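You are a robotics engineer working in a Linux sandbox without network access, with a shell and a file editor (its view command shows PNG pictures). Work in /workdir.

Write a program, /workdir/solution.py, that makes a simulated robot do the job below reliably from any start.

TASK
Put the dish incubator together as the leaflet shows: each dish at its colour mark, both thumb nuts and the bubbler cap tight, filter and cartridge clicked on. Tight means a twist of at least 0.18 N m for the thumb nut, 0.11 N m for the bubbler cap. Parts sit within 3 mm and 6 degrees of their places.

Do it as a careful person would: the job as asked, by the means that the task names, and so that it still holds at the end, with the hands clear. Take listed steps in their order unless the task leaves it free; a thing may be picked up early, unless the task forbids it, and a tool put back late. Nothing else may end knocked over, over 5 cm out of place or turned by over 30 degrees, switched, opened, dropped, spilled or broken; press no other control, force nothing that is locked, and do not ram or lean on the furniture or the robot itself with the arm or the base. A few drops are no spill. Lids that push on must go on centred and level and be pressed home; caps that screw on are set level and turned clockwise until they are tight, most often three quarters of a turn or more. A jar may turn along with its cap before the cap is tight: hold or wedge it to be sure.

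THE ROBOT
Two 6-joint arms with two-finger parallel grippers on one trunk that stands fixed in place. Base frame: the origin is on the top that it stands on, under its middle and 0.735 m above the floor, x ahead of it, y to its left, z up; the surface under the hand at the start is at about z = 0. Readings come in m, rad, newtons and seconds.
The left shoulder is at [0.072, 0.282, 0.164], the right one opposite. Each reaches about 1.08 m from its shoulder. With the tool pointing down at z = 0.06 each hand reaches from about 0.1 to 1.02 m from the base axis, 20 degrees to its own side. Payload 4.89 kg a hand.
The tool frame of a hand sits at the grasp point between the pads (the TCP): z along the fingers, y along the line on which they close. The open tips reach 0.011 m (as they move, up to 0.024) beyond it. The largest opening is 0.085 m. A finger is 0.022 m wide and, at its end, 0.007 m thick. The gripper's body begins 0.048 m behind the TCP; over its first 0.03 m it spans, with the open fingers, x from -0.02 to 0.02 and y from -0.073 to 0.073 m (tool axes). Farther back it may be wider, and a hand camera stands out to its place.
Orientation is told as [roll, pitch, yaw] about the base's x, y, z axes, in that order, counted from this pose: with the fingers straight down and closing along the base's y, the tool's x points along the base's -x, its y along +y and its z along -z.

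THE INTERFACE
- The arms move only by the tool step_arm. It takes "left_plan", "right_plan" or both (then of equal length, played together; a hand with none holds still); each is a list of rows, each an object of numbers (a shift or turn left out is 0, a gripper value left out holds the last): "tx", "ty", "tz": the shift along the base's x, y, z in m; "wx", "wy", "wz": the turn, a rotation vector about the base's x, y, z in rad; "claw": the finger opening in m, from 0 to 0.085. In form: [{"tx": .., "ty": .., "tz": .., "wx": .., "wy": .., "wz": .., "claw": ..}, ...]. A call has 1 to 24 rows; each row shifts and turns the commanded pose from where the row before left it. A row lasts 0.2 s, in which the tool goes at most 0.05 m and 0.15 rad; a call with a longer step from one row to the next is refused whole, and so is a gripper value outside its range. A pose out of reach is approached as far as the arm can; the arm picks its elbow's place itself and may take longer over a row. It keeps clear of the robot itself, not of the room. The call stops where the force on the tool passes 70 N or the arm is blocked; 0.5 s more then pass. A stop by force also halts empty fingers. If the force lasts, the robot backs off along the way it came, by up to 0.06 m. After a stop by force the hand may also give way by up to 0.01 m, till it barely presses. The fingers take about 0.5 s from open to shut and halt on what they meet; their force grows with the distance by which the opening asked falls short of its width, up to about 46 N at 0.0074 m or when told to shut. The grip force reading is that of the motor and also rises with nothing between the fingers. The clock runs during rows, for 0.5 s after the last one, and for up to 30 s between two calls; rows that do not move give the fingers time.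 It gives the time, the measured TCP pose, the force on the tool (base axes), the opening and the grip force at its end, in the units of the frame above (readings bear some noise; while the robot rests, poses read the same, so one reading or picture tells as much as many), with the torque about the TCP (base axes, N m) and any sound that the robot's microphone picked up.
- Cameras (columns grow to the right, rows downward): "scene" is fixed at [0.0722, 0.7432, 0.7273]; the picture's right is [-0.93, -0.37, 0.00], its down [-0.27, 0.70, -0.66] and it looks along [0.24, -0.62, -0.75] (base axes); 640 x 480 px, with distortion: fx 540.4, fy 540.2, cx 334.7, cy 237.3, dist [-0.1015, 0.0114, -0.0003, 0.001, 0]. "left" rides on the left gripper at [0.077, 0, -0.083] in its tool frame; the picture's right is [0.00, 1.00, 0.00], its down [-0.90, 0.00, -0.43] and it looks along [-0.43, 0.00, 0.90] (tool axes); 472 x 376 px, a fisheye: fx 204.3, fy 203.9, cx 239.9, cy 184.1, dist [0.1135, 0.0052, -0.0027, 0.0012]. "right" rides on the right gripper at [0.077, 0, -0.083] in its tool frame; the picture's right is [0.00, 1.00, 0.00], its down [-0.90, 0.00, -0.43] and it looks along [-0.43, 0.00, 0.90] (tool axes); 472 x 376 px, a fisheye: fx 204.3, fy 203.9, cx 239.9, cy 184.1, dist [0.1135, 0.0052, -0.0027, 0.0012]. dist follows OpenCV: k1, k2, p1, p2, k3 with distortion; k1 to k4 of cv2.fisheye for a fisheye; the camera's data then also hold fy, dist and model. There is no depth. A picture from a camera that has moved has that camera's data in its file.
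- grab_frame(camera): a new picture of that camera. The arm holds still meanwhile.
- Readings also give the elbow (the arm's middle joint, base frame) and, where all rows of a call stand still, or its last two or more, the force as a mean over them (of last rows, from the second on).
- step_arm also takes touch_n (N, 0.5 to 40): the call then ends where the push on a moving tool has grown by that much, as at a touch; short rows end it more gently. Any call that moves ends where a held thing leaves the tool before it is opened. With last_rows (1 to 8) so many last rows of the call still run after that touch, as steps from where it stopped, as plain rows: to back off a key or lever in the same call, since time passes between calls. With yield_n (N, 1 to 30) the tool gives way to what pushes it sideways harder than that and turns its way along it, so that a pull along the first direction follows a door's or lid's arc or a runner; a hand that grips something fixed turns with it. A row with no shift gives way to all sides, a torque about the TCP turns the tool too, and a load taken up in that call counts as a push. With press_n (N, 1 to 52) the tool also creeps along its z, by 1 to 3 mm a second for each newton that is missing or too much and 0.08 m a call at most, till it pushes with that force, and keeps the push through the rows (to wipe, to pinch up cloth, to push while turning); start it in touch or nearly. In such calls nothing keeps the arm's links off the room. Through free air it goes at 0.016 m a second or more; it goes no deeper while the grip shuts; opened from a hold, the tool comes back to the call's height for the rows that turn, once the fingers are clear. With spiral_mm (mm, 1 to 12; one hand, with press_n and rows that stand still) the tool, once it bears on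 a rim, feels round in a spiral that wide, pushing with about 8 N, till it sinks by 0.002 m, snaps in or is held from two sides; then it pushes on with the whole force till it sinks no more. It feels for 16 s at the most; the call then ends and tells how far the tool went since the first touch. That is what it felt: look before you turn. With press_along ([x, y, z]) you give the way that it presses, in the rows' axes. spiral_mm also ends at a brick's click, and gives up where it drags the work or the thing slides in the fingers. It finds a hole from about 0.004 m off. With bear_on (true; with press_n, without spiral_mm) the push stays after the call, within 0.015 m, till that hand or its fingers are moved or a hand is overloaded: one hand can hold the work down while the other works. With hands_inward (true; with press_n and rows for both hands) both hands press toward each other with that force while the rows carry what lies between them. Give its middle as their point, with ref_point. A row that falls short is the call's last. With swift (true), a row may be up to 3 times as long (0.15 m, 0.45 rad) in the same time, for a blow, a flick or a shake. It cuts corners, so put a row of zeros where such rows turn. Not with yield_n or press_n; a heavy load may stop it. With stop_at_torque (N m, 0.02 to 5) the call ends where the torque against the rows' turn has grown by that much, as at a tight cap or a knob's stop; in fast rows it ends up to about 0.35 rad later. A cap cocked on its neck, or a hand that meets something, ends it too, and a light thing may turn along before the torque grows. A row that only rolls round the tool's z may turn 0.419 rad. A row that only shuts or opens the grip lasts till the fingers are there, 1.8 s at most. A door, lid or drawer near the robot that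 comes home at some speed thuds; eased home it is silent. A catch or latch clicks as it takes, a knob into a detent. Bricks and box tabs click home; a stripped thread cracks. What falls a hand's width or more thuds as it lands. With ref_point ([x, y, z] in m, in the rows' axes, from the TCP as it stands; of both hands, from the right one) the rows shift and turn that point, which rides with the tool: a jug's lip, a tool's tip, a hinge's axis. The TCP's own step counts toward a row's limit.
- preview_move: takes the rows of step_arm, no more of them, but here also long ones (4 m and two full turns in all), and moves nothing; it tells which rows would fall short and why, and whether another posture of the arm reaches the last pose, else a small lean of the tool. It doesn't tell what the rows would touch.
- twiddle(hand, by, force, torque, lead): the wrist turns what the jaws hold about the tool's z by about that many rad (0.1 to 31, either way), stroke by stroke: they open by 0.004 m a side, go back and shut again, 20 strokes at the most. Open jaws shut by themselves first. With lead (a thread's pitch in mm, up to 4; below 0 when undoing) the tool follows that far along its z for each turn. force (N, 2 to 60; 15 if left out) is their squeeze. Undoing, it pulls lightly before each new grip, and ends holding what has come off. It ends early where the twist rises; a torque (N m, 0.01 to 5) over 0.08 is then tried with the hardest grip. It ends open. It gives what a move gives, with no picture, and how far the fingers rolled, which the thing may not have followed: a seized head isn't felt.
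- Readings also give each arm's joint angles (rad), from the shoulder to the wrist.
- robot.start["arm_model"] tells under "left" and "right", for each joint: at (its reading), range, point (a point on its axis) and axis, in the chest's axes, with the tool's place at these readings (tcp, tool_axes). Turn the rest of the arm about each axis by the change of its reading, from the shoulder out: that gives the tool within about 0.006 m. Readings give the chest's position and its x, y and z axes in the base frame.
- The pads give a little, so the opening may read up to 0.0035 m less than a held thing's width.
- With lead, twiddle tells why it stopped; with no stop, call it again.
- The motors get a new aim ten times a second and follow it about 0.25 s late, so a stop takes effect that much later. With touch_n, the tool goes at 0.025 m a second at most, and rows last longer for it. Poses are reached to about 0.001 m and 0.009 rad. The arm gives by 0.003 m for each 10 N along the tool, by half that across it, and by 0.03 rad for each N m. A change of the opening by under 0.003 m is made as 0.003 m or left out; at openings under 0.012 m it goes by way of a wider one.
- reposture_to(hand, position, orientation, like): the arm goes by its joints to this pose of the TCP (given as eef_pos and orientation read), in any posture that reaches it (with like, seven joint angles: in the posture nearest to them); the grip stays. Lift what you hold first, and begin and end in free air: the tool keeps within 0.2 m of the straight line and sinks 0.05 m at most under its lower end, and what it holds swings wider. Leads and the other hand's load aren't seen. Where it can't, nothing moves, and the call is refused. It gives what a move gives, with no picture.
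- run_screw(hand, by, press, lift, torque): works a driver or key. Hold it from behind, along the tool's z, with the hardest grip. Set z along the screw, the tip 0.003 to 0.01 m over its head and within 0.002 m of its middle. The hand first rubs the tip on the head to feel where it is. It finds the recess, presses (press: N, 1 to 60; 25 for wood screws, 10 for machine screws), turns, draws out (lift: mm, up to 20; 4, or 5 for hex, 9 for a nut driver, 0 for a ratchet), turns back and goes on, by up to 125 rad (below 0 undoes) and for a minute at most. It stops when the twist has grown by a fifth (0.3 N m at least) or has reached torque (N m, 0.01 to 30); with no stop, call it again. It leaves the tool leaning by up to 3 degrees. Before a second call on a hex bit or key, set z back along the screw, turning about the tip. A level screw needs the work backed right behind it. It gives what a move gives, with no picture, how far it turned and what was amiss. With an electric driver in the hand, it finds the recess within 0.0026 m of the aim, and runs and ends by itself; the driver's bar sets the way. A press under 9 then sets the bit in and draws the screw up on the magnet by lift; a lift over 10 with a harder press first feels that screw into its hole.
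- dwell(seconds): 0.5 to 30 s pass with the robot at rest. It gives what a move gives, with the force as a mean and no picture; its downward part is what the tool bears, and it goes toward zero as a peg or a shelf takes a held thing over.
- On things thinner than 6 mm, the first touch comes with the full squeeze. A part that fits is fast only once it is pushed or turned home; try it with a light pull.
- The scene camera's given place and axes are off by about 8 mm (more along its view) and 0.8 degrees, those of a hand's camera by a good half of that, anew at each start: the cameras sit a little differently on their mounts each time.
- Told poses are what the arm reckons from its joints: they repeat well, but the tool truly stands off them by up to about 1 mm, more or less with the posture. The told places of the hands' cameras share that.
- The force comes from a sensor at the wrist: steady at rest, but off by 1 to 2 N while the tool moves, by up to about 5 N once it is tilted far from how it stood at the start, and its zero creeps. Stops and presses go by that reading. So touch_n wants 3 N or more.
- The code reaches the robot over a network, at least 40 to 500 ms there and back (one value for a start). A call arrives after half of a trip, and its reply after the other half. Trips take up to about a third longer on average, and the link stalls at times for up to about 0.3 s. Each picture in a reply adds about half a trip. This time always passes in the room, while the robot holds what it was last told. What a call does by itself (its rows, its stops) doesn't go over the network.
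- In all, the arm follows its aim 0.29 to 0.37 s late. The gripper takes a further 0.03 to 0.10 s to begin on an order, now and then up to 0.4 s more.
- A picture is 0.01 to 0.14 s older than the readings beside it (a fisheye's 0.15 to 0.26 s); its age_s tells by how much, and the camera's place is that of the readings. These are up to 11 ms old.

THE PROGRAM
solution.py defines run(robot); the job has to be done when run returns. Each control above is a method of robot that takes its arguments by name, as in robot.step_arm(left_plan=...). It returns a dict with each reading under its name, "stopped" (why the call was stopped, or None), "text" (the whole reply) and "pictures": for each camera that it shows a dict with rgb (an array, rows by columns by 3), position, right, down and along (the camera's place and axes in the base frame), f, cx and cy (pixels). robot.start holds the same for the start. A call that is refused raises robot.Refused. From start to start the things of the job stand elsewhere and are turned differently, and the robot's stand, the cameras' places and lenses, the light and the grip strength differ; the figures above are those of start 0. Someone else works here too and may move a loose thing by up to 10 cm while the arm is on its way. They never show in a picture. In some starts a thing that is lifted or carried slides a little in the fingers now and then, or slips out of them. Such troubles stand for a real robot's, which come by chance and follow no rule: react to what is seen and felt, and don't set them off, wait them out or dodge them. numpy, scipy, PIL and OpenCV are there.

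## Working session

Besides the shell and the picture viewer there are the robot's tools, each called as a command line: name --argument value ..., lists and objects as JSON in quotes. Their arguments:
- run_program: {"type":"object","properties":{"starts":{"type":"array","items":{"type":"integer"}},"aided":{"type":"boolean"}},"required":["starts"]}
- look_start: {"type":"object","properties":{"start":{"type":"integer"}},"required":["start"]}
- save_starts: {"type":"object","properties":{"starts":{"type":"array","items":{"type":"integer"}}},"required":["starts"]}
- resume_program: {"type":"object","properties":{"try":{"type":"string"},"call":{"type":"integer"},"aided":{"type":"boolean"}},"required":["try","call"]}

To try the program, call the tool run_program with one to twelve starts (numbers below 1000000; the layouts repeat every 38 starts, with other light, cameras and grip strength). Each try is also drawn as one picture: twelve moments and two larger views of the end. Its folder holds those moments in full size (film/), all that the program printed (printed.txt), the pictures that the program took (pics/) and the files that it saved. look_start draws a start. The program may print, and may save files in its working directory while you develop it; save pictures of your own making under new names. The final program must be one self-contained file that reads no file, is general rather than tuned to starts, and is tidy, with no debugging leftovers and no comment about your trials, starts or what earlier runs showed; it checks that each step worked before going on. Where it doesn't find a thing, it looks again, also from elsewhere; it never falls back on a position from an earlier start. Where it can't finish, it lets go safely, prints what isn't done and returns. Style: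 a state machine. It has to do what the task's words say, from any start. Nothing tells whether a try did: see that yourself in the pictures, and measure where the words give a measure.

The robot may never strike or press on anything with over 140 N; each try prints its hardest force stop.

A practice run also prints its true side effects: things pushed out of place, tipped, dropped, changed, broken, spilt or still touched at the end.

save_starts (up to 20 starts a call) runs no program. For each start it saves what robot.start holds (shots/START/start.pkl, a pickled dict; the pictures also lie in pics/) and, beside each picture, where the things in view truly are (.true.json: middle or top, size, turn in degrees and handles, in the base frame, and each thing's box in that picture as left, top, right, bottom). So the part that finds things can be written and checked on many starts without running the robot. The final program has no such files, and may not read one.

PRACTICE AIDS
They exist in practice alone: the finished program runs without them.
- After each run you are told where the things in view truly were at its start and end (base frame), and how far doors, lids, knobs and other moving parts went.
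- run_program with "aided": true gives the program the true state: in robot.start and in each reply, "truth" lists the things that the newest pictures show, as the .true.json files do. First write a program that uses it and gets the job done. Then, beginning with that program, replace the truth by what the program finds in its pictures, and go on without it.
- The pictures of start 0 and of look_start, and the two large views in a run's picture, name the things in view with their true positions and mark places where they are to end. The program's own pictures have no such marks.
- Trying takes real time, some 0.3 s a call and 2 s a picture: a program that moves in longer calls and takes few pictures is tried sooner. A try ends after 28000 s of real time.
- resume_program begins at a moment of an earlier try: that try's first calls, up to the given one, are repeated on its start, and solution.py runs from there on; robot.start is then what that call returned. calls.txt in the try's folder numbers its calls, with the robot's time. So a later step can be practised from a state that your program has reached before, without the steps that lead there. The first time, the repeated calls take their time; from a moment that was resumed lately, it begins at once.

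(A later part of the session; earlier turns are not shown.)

```bash
cd /workdir && cat src/p5_world.py
```

```text
# ---------------------------------------------------------------- the bench, ways over it and grasps

HOVER = 0.06
LEAST_GAP = 1 * MM
LEANS = np.array([0, 15, 30, 45, 60, 75]) * DEG


def distance_to(view, part, pose):
    return length(view.eye - carry(pose, part.shown[0].centre))


class Item:
    """A part of the kit where it was last seen, and the view that showed it there."""

    def __init__(self, part, pose, view=None):
        self.part, self.pose, self.view = part, pose, view
        self.distance = distance_to(view, part, pose) if view else np.inf
        self.seated = False

    @property
    def key(self):
        """The middle of the solid that it is known by."""
        return carry(self.pose, self.part.shown[0].centre)


@dataclass
class Stance:
    """Where the hand stands to take or leave an item, and how much room it has there."""

    cost: float
    gap: float
    opening: float
    tool: np.ndarray


@dataclass
class Grasp:
    """How an arm takes an item and sets it down. hold is the item's pose in the tool's frame."""

    arm: Arm
    item: Item
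    hold: np.ndarray
    pick: Stance
    place: Stance
    cost: float


class World:
    """All that the arms have to keep clear of."""

    def __init__(self, arms):
        self.arms, self.items = arms, []
        self.base = self.bench = None
        self.leaflet_shift = 0.0

    def on_base(self, place, height=0.0, yaw=0.0):
        """A pose on the incubator, from a place in mm."""
        return self.base @ rigid((place[0] * MM, place[1] * MM, height), turn(yaw * Z))

    def missing(self):
        """The parts of the kit whose places are not known."""
        parts = list(KIT)
        for item in self.items:
            parts.remove(item.part)
        return parts

    def floor(self, point):
        """The height of the table, board or incubator under this point."""
        for height, solid, pose in [(BASE_TOP, HOUSING, self.base), (BOARD_TOP, BOARD, self.bench)]:
            if solid.distance(carry(inverse(pose), (*point[:2], height - MM))) <= 6 * MM:
                return height
        return 0

    def obstacles(self, without=None):
        fixed = [(BASE, self.base), *((thing, self.bench) for thing in (BENCH, *FIXTURES))]
        return fixed + [(item.part, item.pose) for item in self.items if item is not without]

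    @property
    def leaflet(self):
        return self.bench @ shifted(LEAFLET_POSE, self.leaflet_shift * Y)

    def surroundings(self):
        return [(LEAFLET, self.leaflet), (WALLS, self.bench), (MAST, np.eye(4))]

    @staticmethod
    def gaps(points, obstacles, radius=0.0, far=0.06):
        """For each obstacle, its distance from the nearest point, up to far."""
        found = np.full(len(obstacles), far)
        radius = np.broadcast_to(radius, len(points))
        for index, (thing, pose) in enumerate(obstacles):
            offset = points - carry(pose, thing.middle)
            near = np.einsum("ij,ij->i", offset, offset) < (thing.bound + radius + far) ** 2
            if near.any():
                found[index] = min(far, (thing.distance(carry(inverse(pose), points[near])) - radius[near]).min())
        return found

    def arm_room(self, arm, tool, hand):
        """Room, less a margin, from the arm's limits, from both arms and from the surroundings."""
        inner, outer, room = arm.links(tool)
        if room < 0:
            return room
        hand = np.c_[hand[::5], np.zeros(len(hand[::5]))]
        other = next(each for each in self.arms if each is not arm)
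        other_hand = beads(other.pose[:3, 3], carry(other.pose, (0.03, 0, -0.1)), 0.08, 2)
        moving = np.vstack([hand, outer])
        return min(room, gap_between(hand, inner) - 0.03,
                   gap_between(moving, np.vstack([*other.links(other.pose)[:2], other_hand])) - 0.012,
                   self.gaps(moving[:, :3], self.surroundings(), moving[:, 3]).min() - 0.012,
                   self.gaps(outer[:, :3], self.obstacles(), outer[:, 3]).min() - 0.015)

    def is_free(self, arm, tool, opening, load=None, margin=0.02):
        """Whether the hand, and what it carries, is well clear of everything at this pose."""
        points = carry(tool, hand_points(round(opening, 3)))
        if load:
            points = np.vstack([points, carry(tool @ load.hold, load.item.part.skin)])
        clear = self.gaps(points, self.obstacles(load and load.item)).min() > margin
        return clear and self.arm_room(arm, tool, points) >= 0

    def route(self, arm, start, goal, opening, load=None):
        """The lowest free way that goes straight up, across and straight down; None without one."""
        for height in np.arange(0.11, 0.42, 0.03):
            above = [rigid((*pose[:2, 3], np.clip(pose[2, 3], height, max(height, 0.3))), pose[:3, :3])
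                     for pose in (start, goal)]
            across = [above[0], *arm.sweep(*above)]
            if all(self.is_free(arm, tool, opening, load) for tool in across[::-1]):
                return line(start, above[0]) + across[1:] + line(above[1], goal)
        return None

    def vantage(self, arm, point, yaws, heights):
        """A way to a pose at which the arm's camera is over this point; None without one."""
        for height, yaw in itertools.product(heights, yaws):
            axes = attitude(yaw)
            tool = rigid((*(point - 0.75 * axes @ LENS)[:2], height), axes)
            way = self.is_free(arm, tool, WIDE_OPEN) and self.route(arm, arm.pose, tool, WIDE_OPEN)
            if way:
                return way
        return None

    def stance(self, arm, tool, item, gripping):
        """What it costs for the hand to stand here, its least gap, and the opening to come and go with."""
        shut = carry(tool, hand_points(item.part.width))
        others = self.obstacles(item)
        if arm.links(tool)[2] < 0 or self.gaps(shut, others, far=0.01).min() < LEAST_GAP:
            return None
        room = min(self.arm_room(arm, shifted(tool, rise * Z), shut + rise * Z) for rise in (0, HOVER, 2 * HOVER))
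        options = []
        for play in (10 * MM, 6.5 * MM, 4 * MM) if room >= 0 else ():
            opening = round(min(item.part.width + 2 * play, WIDE_OPEN), 3)
            points = carry(tool, hand_points(opening))
            points = points[points[:, 2] < 0.17]
            column = np.vstack([points + rise * Z for rise in (0, 0.012, 0.025, 0.045)])
            gaps = self.gaps(column, [*others, (item.part, gripping)], far=0.02)
            if gaps.min() > LEAST_GAP:
                cost = np.exp(-gaps / (4 * MM)).sum() + 0.3 * np.exp(-room / 0.01)
                options.append((cost, gaps.min(), opening))
            if gaps[:-1][gaps[:-1] < 2 * MM + play].size == 0:
                break
        return min(options, default=None)

    def best_stance(self, arm, item, hold, pose, picking):
        """Of the turns about the item's axis that look alike, the one at which the hand stands best."""
        count, options = item.part.sides or 18, []
        for angle in np.arange(count) * 2 * np.pi / count:
            gripping = pose @ rigid(rotation=turn(angle * Z))
            tool = gripping @ inverse(hold)
            if abs(tool[2, 1]) < 0.3 and tool[2, 2] < (-0.6 if picking else -0.2):
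                stance = self.stance(arm, tool, item, gripping)
                if stance:
                    roll = abs(wrap(yaw_and_lean(tool)[0] - arm.pan(tool)))
                    options.append(Stance(stance[0] + 0.03 * roll + abs(tool[2, 1]), *stance[1:], tool))
        return min(options, key=lambda option: option.cost, default=None)

    def grasps(self, item, goal, arms):
        """Ways to take the item and set it at goal: the roomy and upright ones first."""
        part, pose, tipped, tight = item.part, item.pose, tilt(item.pose), []
        if not part.sides and tipped > 10 * DEG:
            pose = rigid(pose[:3, 3], level_across(pose[:3, 2]))
        slides = (0,) if tipped < 30 * DEG else (0, 5 * MM, 9 * MM)
        for slide, size in itertools.product(slides, sorted(LEANS, key=lambda size: max(size, abs(tipped - size)))):
            found = []
            for (rank, arm), lean in itertools.product(enumerate(arms), {size, -size}):
                hold = part.hold(lean, tipped, slide)
                pick = self.best_stance(arm, item, hold, pose, True)
                place = pick and self.best_stance(arm, item, hold, goal, False)
                if place:
                    found.append(Grasp(arm, item, hold, pick, place, pick.cost + place.cost + 0.3 * rank))
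            for grasp in sorted(found, key=lambda each: each.cost):
                if min(grasp.pick.gap, grasp.place.gap) > 2.2 * MM:
                    yield grasp
                else:
                    tight.append(grasp)
        yield from sorted(tight, key=lambda each: each.cost)
```

```bash
cd /workdir && cat src/p6_eyes.py
```

```text
# ---------------------------------------------------------------- finding things

CAMERA_SIGMA = [4 * MM] * 3 + [0.7 * DEG] * 3 + [0.004, 0.006, 0.006]
SIGHT, NEAR = 0.55, 0.29
LEAST_MERIT = 0.38


def on_the_flat(shift, swing):
    """A fit's sigma for something that stands level at a known height."""
    return [shift, shift, 1e-5, 1e-5, 1e-5, swing]


def loosely(shift, rise, swing):
    """A fit's sigma for something that may be tipped."""
    return [shift, shift, rise, swing, swing, swing]


class Plan:
    """A picture laid flat on a level plane under the camera."""

    def __init__(self, view, height, cell, half_size):
        steps = np.arange(-half_size, half_size, cell)
        x, y = np.meshgrid(view.eye[0] + steps, view.eye[1] + steps, indexing="ij")
        self.view, self.cell, self.points = view, cell, np.dstack([x, y, np.full(x.shape, height)])
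        self.pixels = view.project(self.points)
        self.colours, self.inside = view.colours(self.pixels), view.in_frame(self.pixels)

    def painted(self, paint):
        return self.inside & (likeness(paint, self.colours) > 0.5)

    def blobs(self, mask, least, most):
        """The pixels at the middles of patches whose largest inner circle has a radius in this range."""
        filled = np.zeros(mask.shape, np.uint8)
        outlines, _ = cv2.findContours(mask.astype(np.uint8), cv2.RETR_LIST, cv2.CHAIN_APPROX_NONE)
        for outline in outlines:
            if cv2.contourArea(outline) < (4 * most / self.cell) ** 2:
                cv2.drawContours(filled, [outline], 0, 1, cv2.FILLED)
        depth = cv2.distanceTransform(filled, cv2.DIST_L2, 5) * self.cell
        count, labels = cv2.connectedComponents((depth > least).astype(np.uint8))
        patches = [np.nonzero(labels == label) for label in range(1, count)]
        return [self.pixels[patch].mean(0) for patch in patches if depth[patch].max() < most]

    def rings(self, radius):
        """The pixels at the middles of bright rings round a darker hole."""
        bright, size = self.colours.min(-1), round(radius / self.cell)
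        kernel = cv2.circle(np.zeros((2 * size + 1,) * 2, np.uint8), (size, size), size, 1)
        hole = cv2.blur(bright, (size, size))
        return self.blobs(cv2.erode(bright, kernel) > 1.12 * hole + 0.02, 0, radius)

    def bluish(self, bench):
        """Where the picture is a little bluer than its surroundings and than the board."""
        tint = np.clip(400 * (self.colours[..., 2] - self.colours[..., 0]) + 100, 0, 255).astype(np.uint8)
        around = cv2.medianBlur(tint, 2 * round(0.06 / self.cell) + 1).astype(int)
        below = self.view.at_height(self.pixels, BOARD_TOP)
        on_board = self.inside & (BOARD.distance(carry(inverse(bench), below)) < 8 * MM)
        if on_board.any():
            around[on_board] = np.maximum(around[on_board], np.percentile(tint[on_board], 75))
        return (cv2.blur(tint, (3, 3)) - around > 10) & self.painted("water")


def attitudes(part, tips):
    """Rotations in which a part may be found, tipped by these angles."""
    for tip in tips:
        yaws = range(0, 360, 20) if tip else range(0, 360 // part.sides, 15) if part.sides else [0]
        yield from (turn(yaw * DEG * Z) @ turn(tip * X) for yaw in yaws)


class Eyes:
    """Keeps the world in step with the pictures."""

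    def __init__(self, world):
        self.world = world
        self.marks = {}

    def face(self):
        """The flat features on the incubator's top."""
        return [MAT, *(Solid(colour, (3, 18), -0.02, 0, place) for colour, place in self.marks.items())]

    def screens(self, without=None):
        """The solids that may hide something."""
        world = self.world
        things = [(item.part.shown, item.pose) for item in world.items if item is not without]
        things += [(BASE.solids, world.base), ([HOLDER], world.bench), (LEAFLET.solids, world.leaflet)]
        return [(solid, pose) for solids, pose in things for solid in solids if solid.paint not in CLEAR_PAINTS]

    @staticmethod
    def base_guesses(view):
        """Poses at which a plan of the picture looks like the white housing with its dark mat."""
        plan = Plan(view, BASE_TOP, 6 * MM, 0.75)
        seen = view.sees(plan.points.reshape(-1, 3)).reshape(plan.points.shape[:2])
        shades = np.where(seen, plan.colours.min(-1), 0.5).astype(np.float32)
        steps = np.arange(-30, 31) * plan.cell
        patch, guesses = np.array(list(itertools.product(steps, steps, [-0.01 * MM]))), []
        for yaw in np.arange(0, 360, 5) * DEG:
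            local = patch @ turn(yaw * Z)
            outside = HOUSING.distance(local - MM * Z)
            shade = np.where(MAT.distance(local) <= 0, 0.15, np.where(outside <= 0, 1.0, 0.5))
            shade, mask = (image.reshape(61, 61).astype(np.float32) for image in (shade, outside < 20 * MM))
            match = np.nan_to_num(cv2.matchTemplate(shades, shade, cv2.TM_CCOEFF_NORMED, mask=mask), posinf=0)
            row, column = np.unravel_index(match.argmax(), match.shape)
            guesses.append((match.max(), rigid(plan.points[row + 30, column + 30], turn(yaw * Z))))
        return [pose for score, pose in sorted(guesses, key=lambda guess: -guess[0])[:3] if score > 0.55]

    def find_base(self, views):
        """Search the views for the incubator. Returns its pose, or None."""
        best, best_quality = None, 0.3
        for view in views:
            for guess in self.base_guesses(view):
                pose, quality = fit([MAT], guess, [view], on_the_flat(10 * MM, 5 * DEG), (3, 2, 1.5))
                if quality > best_quality:
                    best, best_quality = pose, quality
        return best

    def read_marks(self, views):
        """Learn which colour stands at which mark. Returns whether all four were clear."""
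        votes = np.zeros((4, 4))
        for view, (row, place) in itertools.product(views, enumerate(MARK_PLACES)):
            strip = carry(self.world.on_base(place), np.outer(spread(14 * MM, 4 * MM), Y))
            strip = strip[view.sees(strip, self.screens())]
            if len(strip):
                votes[row] += [view.paint_at(colour, strip).sum() for colour in COLOURS]
        order = max(itertools.permutations(range(4)), key=lambda order: votes[range(4), order].sum())
        self.marks = {COLOURS[index]: place for index, place in zip(order, MARK_PLACES)}
        return (votes[range(4), order] > 0.6 * votes.sum(1) + 2).all()

    def calibrate(self, views):
        """Fit one camera's error, with the incubator's pose, to views from several sides."""
        world, camera = self.world, views[0].camera
        for sigma, reaches in [(8 * MM, (12, 9, 6, 4, 3)), (3 * MM, (2.5, 2, 1.5))]:
            world.base, quality = fit(self.face(), world.base, views, on_the_flat(sigma, 2 * DEG) + CAMERA_SIGMA,
                                      reaches, self.screens())
            if not self.marks and not self.read_marks(views):
                self.marks = {}
        return quality > 0.45 and bool(self.marks) and length(camera.error[:3]) < 25 * MM

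    def find_bench(self, views):
        """Place the board, which the incubator stands on at first, and the leaflet behind it."""
        world = self.world
        world.bench = world.base
        pose, quality = fit([BOARD, HOLDER], world.base, views, on_the_flat(10 * MM, 2 * DEG),
                            screens=[(HOUSING, world.base)])
        if quality > 0.3:
            world.bench = pose
        across, ink, count = np.arange(-350, 351, 5) * MM, 0, 1e-6
        sheet = carry(world.bench @ LEAFLET_POSE, list(itertools.product([0], across, np.arange(20, 200, 4) * MM)))
        for view in views:
            seen = view.sees(sheet).reshape(len(across), -1)
            shade = view.colours(view.project(sheet).reshape(len(across), -1, 2)).min(-1)
            busy = (np.abs(np.diff(shade, 2, axis=1)) > 0.04) & seen[:, 2:] & seen[:, :-2]
            ink, count = ink + busy.sum(1), count + seen.sum(1)
        printed = np.where(count > 10, np.minimum(ink / count, 0.2) - 0.1, 0)
        shifts = np.arange(-120, 121, 5) * MM
        world.leaflet_shift = max(shifts, key=lambda shift: printed[np.abs(across - shift) < 195 * MM].sum())

    def sightings(self, part, low, high):
        """Spots of two plans that may show one of the part's solids, and how it would be tipped."""
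        tips = (0, 90 * DEG) if part.side_grip else (0,)
        if part is BOTTLE:
            neck, _, water = part.shown
            yield from ((neck, pixel, tips[:1]) for pixel in high.rings(10 * MM))
            yield from ((water, pixel, tips[1:]) for pixel in low.blobs(low.bluish(self.world.bench), 9 * MM, 35 * MM))
        for solid in part.shown[:2 if part is CARTRIDGE else 1]:
            least = solid.half.min() if part.side_grip else solid.half[0]
            if solid.paint in VIVID_PAINTS:
                pixels = low.blobs(low.painted(solid.paint), 0.6 * least, 1.3 * solid.half[0] + 10 * MM)
                yield from ((solid, pixel, tips) for pixel in pixels)

    def explained(self, view, paint, pixel):
        """Whether a spot of this paint belongs to the robot, the leaflet or something known."""
        world = self.world
        low, high = (view.at_height(pixel[None], height) for height in (0.01, 0.085))
        if length(low[0] - view.eye) > SIGHT or view.shows_robot_at(low[0]):
            return True
        alike = (paint, "mat") if paint in VIVID_PAINTS else (*CLEAR_PAINTS, "white")
        things = [(item.part.solids, item.pose) for item in world.items]
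        things += [(self.face(), world.base), ([HOLDER], world.bench)]
        screens = [(solid, pose) for solids, pose in things for solid in solids if solid.paint in alike]
        screens += [(SOCKET, world.base)] if paint == "black" else []
        tall = [(thing.solids[0], pose) for thing, pose in world.surroundings()]
        return not (view.sees(low, screens) & view.sees(high, tall))[0]

    def guesses(self, view, part, solid, pixel, tips):
        """Poses at which the part, resting on something, shows this solid at this pixel."""
        for rotation in attitudes(part, tips):
            rise = (rotation @ solid.centre)[2] - (part.skin @ rotation[2]).min()
            for floor in (BASE_TOP, BOARD_TOP, 0):
                point = view.at_height(pixel, floor + rise)
                if self.world.floor(point) >= floor:
                    yield rigid(point - rotation @ solid.centre, rotation)
                    if floor < BASE_TOP:
                        break

    def laid_level(self, part, pose):
        """The nearest pose in which the part stands or lies level on what is under it."""
        axis, key = pose[:3, 2], part.shown[0].centre
        if part.side_grip and tilt(pose) > 45 * DEG:
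            rotation = level_across(unit(axis * (1, 1, 0)))
        else:
            rotation = turn(shortest_turn(axis, Z)) @ pose[:3, :3]
        level = rigid(carry(pose, key) - rotation @ key, rotation)
        return shifted(level, (self.world.floor(carry(pose, key)) - carry(level, part.skin)[:, 2].min()) * Z)

    def in_the_holder(self, part, pose):
        """Whether the part would lie where the holder is."""
        depth = -HOLDER.distance(carry(inverse(self.world.bench) @ pose, part.skin)).min()
        return depth > 7 * MM and (part is not CAP or tilt(pose) > 20 * DEG)

    @staticmethod
    def judge(part, pose, views, screens, sigma, reaches=(4, 3, 2, 1.5)):
        """Fit the part. Returns its pose and a merit that counts both its edges and its paints."""
        pose, quality = fit(part.shown, pose, views, sigma, reaches, screens)
        seen, painted = appearance(part, pose, views[-1], screens)
        return pose, quality / (0.75 if part is BOTTLE else 1) * ramp(painted, 0.2, 0.7) * ramp(seen, 0.3, 0.6)

    def measure(self, part, pose, views, screens):
        """Fit the part at rest on the level, or tipped where near views clearly say so."""
        options = []
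        if distance_to(views[-1], part, pose) < NEAR:
            swing = 25 * DEG if part.side_grip else 8 * DEG
            pose, merit = self.judge(part, pose, views, screens, loosely(5 * MM, 3 * MM * len(views), swing))
            options.append((pose, merit - 0.1 / len(views)))
        level = self.laid_level(part, pose)
        options.append(self.judge(part, level, views, screens, on_the_flat(5 * MM, 15 * DEG)))
        return max(options, key=lambda option: option[1])

    def identify(self, part, guesses, views, screens):
        """The best of these guesses, fitted, and its merit. Standing is likelier than lying."""
        screens = [screen for screen in screens if any(view.may_hide(screen, part, guesses[0]) for view in views)]
        rough = [self.judge(part, guess, views, screens, on_the_flat(5 * MM, 8 * DEG), (4,))
                 for guess in guesses if not self.in_the_holder(part, guess)]
        rough = sorted((pair for pair in rough if pair[1] > LEAST_MERIT / 4), key=lambda pair: -pair[1])
        standing, lying = ([pose for pose, _ in rough if (tilt(pose) > 20 * DEG) == flag] for flag in (False, True))
        fine = [self.measure(part, pose, views, screens) for pose in standing[:3] + lying[:3]]
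        return max(fine, key=lambda pair: pair[1] - 0.06 * tilt(pair[0]), default=(guesses[0], 0.0))

    def search(self, views, leads=()):
        """Add to the world those missing parts that the views show. leads are items just given up."""
        world, found = self.world, []
        for view in views if world.missing() else ():
            plans = [Plan(view, height, 1.5 * MM, min(0.42, 1.5 * view.eye[2])) for height in (0.025, 0.075)]
            trials = [(item.part, item.part.shown[0].paint, view.project(item.key), [item.pose]) for item in leads]
            trials += [(part, solid.paint, pixel, list(self.guesses(view, part, solid, pixel, tips)))
                       for part in dict.fromkeys(world.missing())
                       for solid, pixel, tips in self.sightings(part, *plans)
                       if not self.explained(view, solid.paint, pixel)]
            found += [(*self.identify(part, guesses, [view], self.screens()), part, view, paint, pixel)
                      for part, paint, pixel, guesses in trials]
        for pose, merit, part, view, paint, pixel in sorted(found, key=lambda each: -each[1]):
            if merit > LEAST_MERIT and part in world.missing() and not self.explained(view, paint, pixel):
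                world.items.append(Item(part, pose, view))
        return found

    def follow_base(self, view):
        """Fit the incubator anew where the view shows it well; what is on it moves along."""
        world = self.world
        screens = [screen for screen in self.screens() if screen[0] is not HOUSING]
        outline = carry(world.base, MAT.sharp_edges()[:, :3])
        if length(view.eye - world.base[:3, 3]) > NEAR or view.sees(outline, screens).mean() < 0.4:
            return
        solids = [*self.face(), HOUSING]
        pose, quality = fit(solids, world.base, [view], on_the_flat(2 * MM, DEG), screens=screens)
        if quality < 0.25:
            elsewhere = self.find_base([view])
            if elsewhere is None:
                return
            pose, quality = fit(solids, elsewhere, [view], on_the_flat(5 * MM, 2 * DEG))
        if quality > 0.35:
            for item in world.items:
                if item.seated:
                    item.pose = pose @ inverse(world.base) @ item.pose
            world.base = pose

    def observe(self, view, held=None):
        """Check the loose items that this view shows from near, and look for those that are missing."""
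        world, doubted = self.world, {}
        self.follow_base(view)
        for item in world.items:
            part, screens = item.part, self.screens(item)
            if item.seated or item is held or distance_to(view, part, item.pose) > NEAR:
                continue
            screens = [screen for screen in screens if view.may_hide(screen, part, item.pose)]
            seen, painted = appearance(part, item.pose, view, screens)
            pose, merit = self.judge(part, item.pose, [view], screens, on_the_flat(5 * MM, 10 * DEG))
            unsure = merit < LEAST_MERIT or item.distance > NEAR or length((pose - item.pose)[:3, 3]) > 3 * MM
            if (seen > 0.85 and unsure) or (seen > 0.6 and merit < LEAST_MERIT / 3):
                doubted[item] = painted > 0.4 and merit > LEAST_MERIT / 2
        world.items = [item for item in world.items if item not in doubted]
        self.search([view], doubted)
        for item, likely in doubted.items():
            paint, pixel = item.part.shown[0].paint, view.project(item.key)
            if likely and item.part in world.missing() and not self.explained(view, paint, pixel):
                world.items.append(item)

    def refine(self, item, view):
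        """Fit an item to a new view together with the one that it was found in. Returns the merit."""
        part, views = item.part, [item.view, view][item.view is view or item.distance > NEAR:]
        tips = np.array([0, 45, 90] if part.side_grip else [0]) * DEG
        guesses = [rigid(item.key - rotation @ part.shown[0].centre, rotation) for rotation in attitudes(part, tips)]
        pose, merit = self.identify(part, [item.pose, *guesses], views, self.screens(item))
        if merit > LEAST_MERIT:
            item.pose = pose
        return merit
```

```bash
cd /workdir && cat col1.py expc.py data.py dev.py viz.py truthworld.py plan_test.py
```

```text
def run(robot):
    L=Link(robot); arms=[Arm(L,'left'),Arm(L,'right')]; w=World(arms)
    T=list(robot.start['truth'])
    for arm in arms:
        up=shifted(arm.pose,max(0,0.42-arm.pose[2,3])*Z); arm.follow(line(arm.pose,up)+arm.sweep(up,arm.rest))
    for arm in arms: T+=snap(arm,'rest')['truth']
    U=[]
    for t in T[::-1]:
        if not any(t['name']==o['name'] and length(np.subtract(t['centre'],o['centre']))<0.03 for o in U): U.append(t)
    w.base=w.bench=truth_base(U); w.items=truth_items(U)
    def look(arm,point,yaws,heights,label):
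        way=w.vantage(arm,point,yaws,heights)
        if way and arm.reaches(way): arm.follow(way); snap(arm,label); return True
        print('no way',arm.side,label,bool(way))
    for arm in arms:
        h=heading(w.base); m=arm.mirror
        look(arm,carry(w.base,(0.06,-0.2*m,0)),h+np.array([0,.4,-.4]),[0.3,0.36],'half')
        for a in (-75,0,75):
            look(arm,carry(w.base,(0,0.05,0)),h+m*(a+20+np.array([0,15,-15,30,-30]))*DEG,[0.14,0.18],'cal')
        parts=[COVER,PLATE,BOTTLE] if arm.side=='left' else [CAP,CARTRIDGE,NUT,DISHES['yellow']]
        for part in parts:
            it=max((i for i in w.items if i.part is part),key=lambda i:tilt(i.pose),default=None)
            if it:
                c=carry(it.pose,part.middle); pan=arm.pan(rigid(c,DOWN))
                look(arm,c,pan+np.array([0,40,-40,80,-80,120,-120])*DEG,[0.14,0.18,0.24,0.3],part.name)
        arm.follow(w.route(arm,arm.pose,arm.rest,WIDE_OPEN))

import pickle,re
def brief(reply,side,label=''):
    extra=[re.sub('; the commanded pose.*','',l) for l in reply['text'].split('\n') if not l.startswith(('left','right','chest','t:','truth'))]
    print('  ',label,'t',reply.get('t'),'S' if reply['stopped'] else '-',extra,reply.get(side+'_eef_pos'),reply.get(side+'_orientation'),'F',reply.get(side+'_contact_force'),'T',reply.get(side+'_ft_torque'),'w',reply.get(side+'_grip_width'),reply.get(side+'_gripper_force'))
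N=[0]
def snap(arm,label,part=None):
    r=arm.link.call('grab_frame',camera=arm.side)
    pickle.dump(dict(pic=r['pictures'][arm.side],truth=r.get('truth'),tool=arm.pose,opening=arm.opening,side=arm.side,label=label),open('v%02d.pkl'%N[0],'wb')); N[0]+=1
    if part: print('  truth',label,[(t['centre'],t['yaw'],t['tilt'],t['foot_top_z']) for t in r['truth'] if NAMES.get(t['name']) is part or 'base' in t['name']])
    return r
def setup(robot):
    robot.start.setdefault('arm_model',{'left':{'point':[[0.06,0.42,0]]},'right':{'point':[[0.06,-0.42,0]]}})
    L=Link(robot); arms=[Arm(L,'right'),Arm(L,'left')]; w=World(arms)
    w.base=w.bench=rigid((BASE0[0],BASE0[1],.048),turn(BASE0[2]*Z))
    return L,arms[0],w
def take(w,arm,it,goal,rise=0.025,claw=0):
    g=next(w.grasps(it,goal,[arm])); print(it.part.name,'lean',length(yaw_and_lean(g.pick.tool)[1])/DEG,length(yaw_and_lean(g.place.tool)[1])/DEG,g.pick.gap,g.place.gap)
    arm.follow(w.route(arm,arm.pose,shifted(g.pick.tool,0.07*Z),0.085)); arm.set_fingers(g.pick.opening)
    snap(arm,'hover '+it.part.name)
    arm.move(g.pick.tool,0.025); arm.set_fingers(claw); brief(arm.link.reading,arm.side,'grip')
    arm.follow(w.route(arm,arm.pose,shifted(g.place.tool,rise*Z),it.part.width,g))
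    snap(arm,'above '+it.part.name,it.part)
    return g
from dev import *
exec(open('/workdir/truthworld.py').read())
RUNS=[d for d in sorted(glob.glob('/workdir/runs/01[78]_*')) if len(glob.glob(d+'/v*.pkl'))>=8]
def load(d,cams=None):
    cams=cams or {'left':Camera(),'right':Camera()}; VS=[]; U=[]
    for f in sorted(glob.glob(d+'/v*.pkl')):
        x=pickle.load(open(f,'rb')); v=View(x['pic'],cams[x['side']],x['tool'],x['opening']); v.side=x['side']; v.label=x['label']; v.truth=x['truth']; VS.append(v)
        for t in x['truth'] or []:
            if not any(t['name']==o['name'] and length(np.subtract(t['centre'],o['centre']))<0.03 for o in U): U.append(t)
    return VS,U,cams
def calibrated(d):
    VS,U,cams=load(d); c=pickle.load(open(d+'/cal.pk','rb'))
    for k in cams: cams[k].error=c[k]
    for v in VS: v.recalibrate()
    L=fake(0); w=World([Arm(L,'left'),Arm(L,'right')]); w.base=w.bench=c['base']; e=Eyes(w); e.marks=c['marks']
    for a in w.arms: L.reading[a.side+'_eef_pos']=a.rest[:3,3]
    for v in VS: v.body=np.vstack([b for a in w.arms for b in a.links(v.tool if a.side==v.side else a.rest)[:2]])[:-4 if v.side=='right' else None]
    for v in VS:
        own,oth=w.arms if v.side=='left' else w.arms[::-1]
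        v.body=np.vstack([own.links(v.tool)[0],*oth.links(oth.rest)[:2]])
    return VS,U,w,e
import pickle,glob,json,os,time
for _f in sorted(glob.glob('/workdir/src/p*.py')): exec(compile(open(_f).read(),_f,'exec'))
from viz import overlay,sheet
class FakeLink:
    def __init__(s,start):
        s.robot=s; s.start=start; s.reading=dict(start)
def fake(n=0): return FakeLink(pickle.load(open(f'/workdir/shots/{n}/start.pkl','rb')))
import sys; sys.path.insert(0,'/workdir/src')
from p1_shapes import *
def overlay(v,solids,pose,size=None,zoom=None,centre=None):
    eye=carry(inverse(pose),v.eye); pts=[]
    for s in solids:
        e=s.edges(eye); h=np.zeros(len(e),bool)
        for o in solids:
            if o is not s and o.paint!='glass': h|=o.hides(e[:,:3]+unit(eye-e[:,:3])*1e-4,eye)
        pts.append(e[~h,:3])
    uv=v.project(carry(pose,np.vstack(pts)))
    size=size or max(30,np.ptp(uv,axis=0).max()*1.4); zoom=320/size
    c=(uv.min(0)+uv.max(0))/2 if centre is None else v.project(carry(pose,centre))
    M=np.array([[zoom,0,-(c[0]-size/2)*zoom],[0,zoom,-(c[1]-size/2)*zoom]],float)
    im=cv2.warpAffine(v.image[:,:,::-1],M,(320,320),flags=cv2.INTER_CUBIC)
    im=np.clip(225*np.maximum(im,0)**0.8,0,255).astype(np.uint8)
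    for p in np.clip(uv@M[:,:2].T+M[:,2],-999,999): cv2.circle(im,(int(p[0]*4),int(p[1]*4)),4,(255,0,255),-1,cv2.LINE_AA,2)
    return im[::-1,::-1].copy()
def sheet(ims,cols=6,out='view/a.png',labels=None):
    ims=[cv2.resize(i,(300,300)) for i in ims]
    for i,l in zip(ims,labels or []): cv2.putText(i,l,(3,15),0,.5,(0,0,255),1,cv2.LINE_AA)
    while len(ims)%cols: ims.append(ims[0]*0)
    cv2.imwrite(out,np.vstack([np.hstack(ims[i:i+cols]) for i in range(0,len(ims),cols)]))
NAMES={'dish plate':PLATE,'chamber cover':COVER,'thumb nut':NUT,'humidifier bottle':BOTTLE,'bubbler cap':CAP,'gas filter':FILTER,'carbon cartridge':CARTRIDGE,**{c+' culture dish':DISHES[c] for c in COLOURS}}
def truth_pose(t):
    part=NAMES[t['name']]; h=t['size'][2]; c=np.array(t['centre'])
    if t['tilt']>25: R=turn(Z*t['yaw']*DEG)@turn(Y*t['tilt']*DEG)
    else: R=turn(Z*(t['yaw']-(90 if part is COVER else 0))*DEG)
    p=c-R[:,2]*h/2
    if t['tilt']==0: p[2]=t['foot_top_z'][0]
    return rigid(p,R)
def truth_base(T):
    b=[t for t in T if t['name']=='incubator kit board'][0]
    R=turn(Z*(b['yaw']+90)*DEG); p=np.array(b['centre'])-R@np.array([.072,-.002,0]); p[2]=.048
    return rigid(p,R)
def truth_items(T): return [Item(NAMES[t['name']],truth_pose(t)) for t in T if t['name'] in NAMES]
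from dev import *
from truth_tab import things
exec(open('truthworld.py').read())
import sys
def goals(w):
    return [(PLATE,w.on_base(PLATE_PLACES[0],0,np.pi/2)),(PLATE,w.on_base(PLATE_PLACES[1],0,np.pi/2))]+[(DISHES[c],w.on_base((np.sign(m[0])*26,m[1]),0.009)) for c,m in zip(['blue','red','green','yellow'],MARK_PLACES)]+[(COVER,w.on_base((0,50)))]+[(NUT,w.on_base(p,0.04)) for p in STUD_PLACES]+[(BOTTLE,w.on_base(SOCKET_PLACE)),(CAP,w.on_base(SOCKET_PLACE,0.018)),(FILTER,w.on_base(SOCKET_PLACE,0.071)),(CARTRIDGE,w.on_base(NIPPLE_PLACE))]
for s in map(int,sys.argv[1:]):
    L=fake(s); arms=[Arm(L,'left'),Arm(L,'right')]; w=World(arms); T=things(s); w.base=w.bench=truth_base(T); w.items=truth_items(T)
    for a in arms:
        L.reading[a.side+'_eef_pos']=[0.33,-0.22*a.mirror,0.62]
    for part,goal in goals(w):
        its=[i for i in w.items if i.part is part and not i.seated]
        if not its: print(s,part.name,'not in view'); continue
        it=its[0]; t=time.time(); G=list(itertools.islice(w.grasps(it,goal,arms),1)); t=time.time()-t
        if G:
            g=G[0]; t2=time.time(); r=w.route(g.arm,g.pick.tool,g.place.tool,part.width,g)
            print(s,'%-12s'%part.name,'tilt %2d'%(tilt(it.pose)/DEG),g.arm.side,'cost %.2f'%g.cost,'n',len(G),'lean %d/%d'%tuple(length(yaw_and_lean(p)[1])/DEG for p in (g.pick.tool,g.place.tool)),'yaw %d/%d'%tuple(yaw_and_lean(p)[0]/DEG for p in (g.pick.tool,g.place.tool)),g.pick.opening,g.place.opening,'gap %.1f/%.1f'%(g.pick.gap/MM,g.place.gap/MM),'%.1fs'%t,'route',r and (len(r),'%.2f'%max(p[2,3] for p in r)),'%.1fs'%(time.time()-t2))
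        else: print(s,part.name,'NO GRASP',it.pose[:3,3].round(3),'%.1fs'%t)
        if G and G[0].arm is not arms[0]: arms=arms[::-1]
        it.pose=goal; it.seated=True
```

```bash
cd /workdir && cat t11.py t14.py exp10.py exp9.py; ls runs; ls runs/018_start70 | head -30
```

```text
from data import *
import sys
np.set_printoptions(precision=1,suppress=True,linewidth=200)
def compare(part,pose,U):
    best=None
    for t in U:
        if NAMES.get(t['name']) is part:
            tp=truth_pose(t); mid=Z*t['size'][2]/2
            d=carry(pose,mid)-np.array(t['centre'])
            if best is None or length(d)<length(best[0]): best=(d,t)
    if best is None: return 999,0,0,0
    d,t=best
    yaw=wrap(np.arctan2(pose[1,2],pose[0,2])-t['yaw']*DEG,np.pi/2) if t['tilt']>60 else wrap(heading(pose)-t['yaw']*DEG,np.pi/2) if part.sides else 0
    if t['tilt']>60 and not part.sides: yaw=0
    return length(d[:2])/MM,d[2]/MM,tilt(pose)/DEG-t['tilt'],yaw/DEG
if __name__=='__main__':
  false=[];bad=[]
  for d in RUNS:
    VS,U,w,e=calibrated(d); half=[v for v in VS if v.label=='half']
    t=time.time(); e.find_bench(half+VS[:2]); L=[t for t in U if 'leaflet' in t['name']][0]
    print(d[-2:],'bench',(w.bench-w.base)[:2,3]/MM,'%.1f'%((heading(w.bench)-heading(w.base))/DEG),'leaflet %d true %d'%(w.leaflet_shift/MM,carry(inverse(w.bench),L['centre'])[1]/MM),'%.1fs'%(time.time()-t),end=' ')
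    t=time.time(); f=e.search(half); print('%.1fs n%d'%(time.time()-t,len(f)),end=' ')
    for pose,m,part,v,_,_ in f:
        it=[i for i in w.items if i.pose is pose]; c=compare(part,pose,U)
        if it: it[0].m=m; it[0].v=v
        if c[0]>15 and m>0.24: false.append((m,overlay(v,part.shown,pose,45),'%s %s %.2f'%(d[-2:],part.name,m)))
    print('missing',[p.name for p in w.missing()] if len(half)>1 else '-')
    for i in w.items:
        c=compare(i.part,i.pose,U)
        if c[0]>3.5 or abs(c[1])>4 or abs(c[2])>10 or abs(c[3])>8 or i.m<0.48:
            print('    BAD',i.part.name,'%.2f'%i.m,np.array(c)); bad.append((overlay(i.v,i.part.shown,i.pose),'%s %s %.2f'%(d[-2:],i.part.name,i.m)))
  false.sort(key=lambda x:-x[0]); bad=bad[:18]; bad+=[x[1:] for x in false[:30-len(bad)]]
  sheet([b[0] for b in bad],6,labels=[b[1] for b in bad])
from t11 import *
bad=[]
for d in RUNS:
    VS,U,w,e=calibrated(d); half=[v for v in VS if v.label=='half']
    e.find_bench(half+VS[:2]); e.search(half); out=d[-2:]; b0=w.base
    for v in VS:
        if v.label in ('rest','half'): continue
        before=set(w.items); w.base=b0; t=time.time(); e.observe(v); 
        out+=' %s:%.1fs+%d-%d'%(v.label[:3],time.time()-t,len(set(w.items)-before),len(before-set(w.items)))
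        if w.base is not b0: out+='[%.1f]'%(length((w.base-b0)[:3,3])/MM)
        for i in w.items:
            c=compare(i.part,i.pose,U)
            if i not in before and (c[0]>2 or abs(c[1])>2.5 or abs(c[2])>4 or abs(c[3])>6):
                print('    BAD',v.label,i.part.name,'%.2f'%i.distance,np.array(c)); bad.append((overlay(i.view,i.part.shown,i.pose),'%s %s %s'%(d[-2:],v.label[:3],i.part.name)))
    print(out,'missing',[p.name for p in w.missing()])
sheet([b[0] for b in bad[:30]],6,labels=[b[1] for b in bad])
def push(L,arm,g,part,n=14):
    for k in range(n):
        r=L.call('step_arm',right_plan=[{'tz':-0.001},{},{},{}]); print('   z %.1f'%((arm.pose-g.place.tool)[2,3]/MM),r['right_contact_force'],[l for l in r['text'].split('\n') if not l.startswith(('left','right','chest','t:','truth'))])
        if r['right_contact_force'][2]>45: break
    snap(arm,'pushed',part)
def run(robot):
    L,arm,w=setup(robot)
    w.base=shifted(w.base,(0,-0.0007,0))
    car=rigid((0.511,-0.1485,0.021),turn(60*DEG*Z)@turn(90*DEG*Y))@rigid((0,0,-0.029))
    bottle=rigid((0.313,-0.005,0.048),turn(1*DEG*Z))
    w.items=[Item(COVER,w.on_base((0,50))),Item(BOTTLE,bottle),Item(CAP,shifted(bottle,0.02*Z)),Item(FILTER,rigid((0.382,-0.1803,0.008))),Item(CARTRIDGE,car)]
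    w.items[3].pose=shifted(bottle,0.073*Z); it=w.items[4]; goal=w.on_base((NIPPLE_PLACE[0]+1.5,NIPPLE_PLACE[1]))
    g=take(w,arm,it,goal,0.03)
    arm.move(shifted(g.place.tool,0.015*Z),0.01)
    print('touch',arm.feel(shifted(g.place.tool,-0.004*Z)),((arm.pose-g.place.tool)[:3,3]/MM).round(2)); brief(L.reading,arm.side); snap(arm,'touch',CARTRIDGE)
    click(L,arm,g,CARTRIDGE)
    arm.set_fingers(g.place.opening); arm.move(shifted(arm.pose,0.06*Z)); snap(arm,'after',CARTRIDGE)

    p=rigid((0.229,0.1307,0.1135),attitude(0.74)); arm.follow(w.route(arm,arm.pose,p,0.046)); arm.set_fingers(0)
    for t in (0.4,0.6,0.9): brief(L.call('step_arm',right_plan=[{'wz':-0.02}]*20+[{}]*3,stop_at_torque=t),'right','tq')
    snap(arm,'nut',NUT)
def click(L,arm,g,part):
    z=lambda:((arm.pose-g.place.tool)[:3,3]/MM).round(2)
    brief(L.call('step_arm',right_plan=[{}]*3,press_n=9,press_along=[0,0,-1],spiral_mm=3),arm.side,'spiral'); print(z())
    brief(L.call('step_arm',right_plan=[{}]*3),arm.side,'still'); print(z()); snap(arm,'spiral',part)
    for f in (20,32,45):
        r=L.call('step_arm',right_plan=[{}]*10,press_n=f,press_along=[0,0,-1]); brief(r,arm.side,'press%d'%f); print(z(),r.get('heard'))
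        if 'heard' in r: break
    brief(L.call('step_arm',right_plan=[{}]*3),arm.side,'still'); print(z()); snap(arm,'pressed',part)
    brief(L.call('step_arm',right_plan=[{'tz':0.0005}]*24,touch_n=4),arm.side,'pull'); print(z()); snap(arm,'pulled',part)
    arm.set_fingers(g.place.opening); print('opened',z())
def creep(L,arm,n,d=-0.04):
    out=[]
    for k in range(n):
        r=L.call('step_arm',right_plan=[{'wz':d},{},{},{}]); out.append((round(r['right_orientation'][2],3),r['right_ft_torque'][2],r['right_contact_force'][2]))
        if abs(out[-1][1])>0.3: break
    print('creep',out)
def run(robot):
    L,arm,w=setup(robot)
    w.base=shifted(w.base,(0,-0.0007,0))
    cap=rigid((0.463,-0.252,0.025),turn(32*DEG*Z)@turn(90*DEG*Y))@rigid((0,0,-0.0315))
    car=rigid((0.511,-0.1485,0.021),turn(60*DEG*Z)@turn(90*DEG*Y))@rigid((0,0,-0.029))
    bottle=rigid((0.3138,-0.0048,0.048),turn(4*DEG*Z))
    w.items=[Item(COVER,w.on_base((0,50))),Item(BOTTLE,bottle),Item(CAP,cap),Item(FILTER,rigid((0.382,-0.1805,0.008))),Item(CARTRIDGE,car)]
    it=w.items[2]; goal=shifted(bottle,0.018*Z)
    g=take(w,arm,it,goal,0.06)
    arm.move(shifted(g.place.tool,0.020*Z),0.01); snap(arm,'near',CAP)
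    print('touch',arm.feel(shifted(g.place.tool,-0.006*Z)),((arm.pose-g.place.tool)[:3,3]/MM).round(2)); brief(L.reading,arm.side); snap(arm,'touch',CAP)
    arm.set_fingers(g.place.opening); arm.move(shifted(arm.pose,0.06*Z)); r=snap(arm,'after',CAP)
    t=[t for t in r['truth'] if t['name']=='bubbler cap'][0]
    it.pose=rigid(np.array(t['centre'])-0.0315*Z)
    g=next(w.grasps(it,it.pose,[arm]))
    arm.follow(w.route(arm,arm.pose,shifted(g.pick.tool,0.07*Z),0.085)); arm.set_fingers(g.pick.opening); snap(arm,'hover',CAP)
    arm.move(g.pick.tool,0.02); arm.set_fingers(0); brief(L.reading,arm.side,'grip')
    print('touch',arm.feel(shifted(g.pick.tool,-0.01*Z)),((arm.pose-g.pick.tool)[:3,3]/MM).round(2)); snap(arm,'pressed',CAP)
    for k in range(6):
        r=L.call('twiddle',hand='right',by=3.14,force=15,torque=0.15,lead=2.5); brief(r,arm.side,'twiddle'); snap(arm,'tw',CAP)
        if r['stopped']: break
    arm.set_fingers(0); brief(L.reading,'right'); creep(L,arm,8); arm.set_fingers(0.054); arm.move(shifted(arm.pose,0.07*Z)); snap(arm,'after',CAP)
002_start1
004_start0
005_start0
006_start0
007_start2
008_start2
009_start0
010_start0
011_start0
012_start0
013_start0
014_start0
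015_start0
016_start0
017_start39
017_start49
017_start70
018_start38
018_start40
018_start41
018_start42
018_start43
018_start44
018_start45
018_start46
018_start47
018_start48
018_start50
018_start51ls: cannot access 'runs/018_start70': No such file or directory
```

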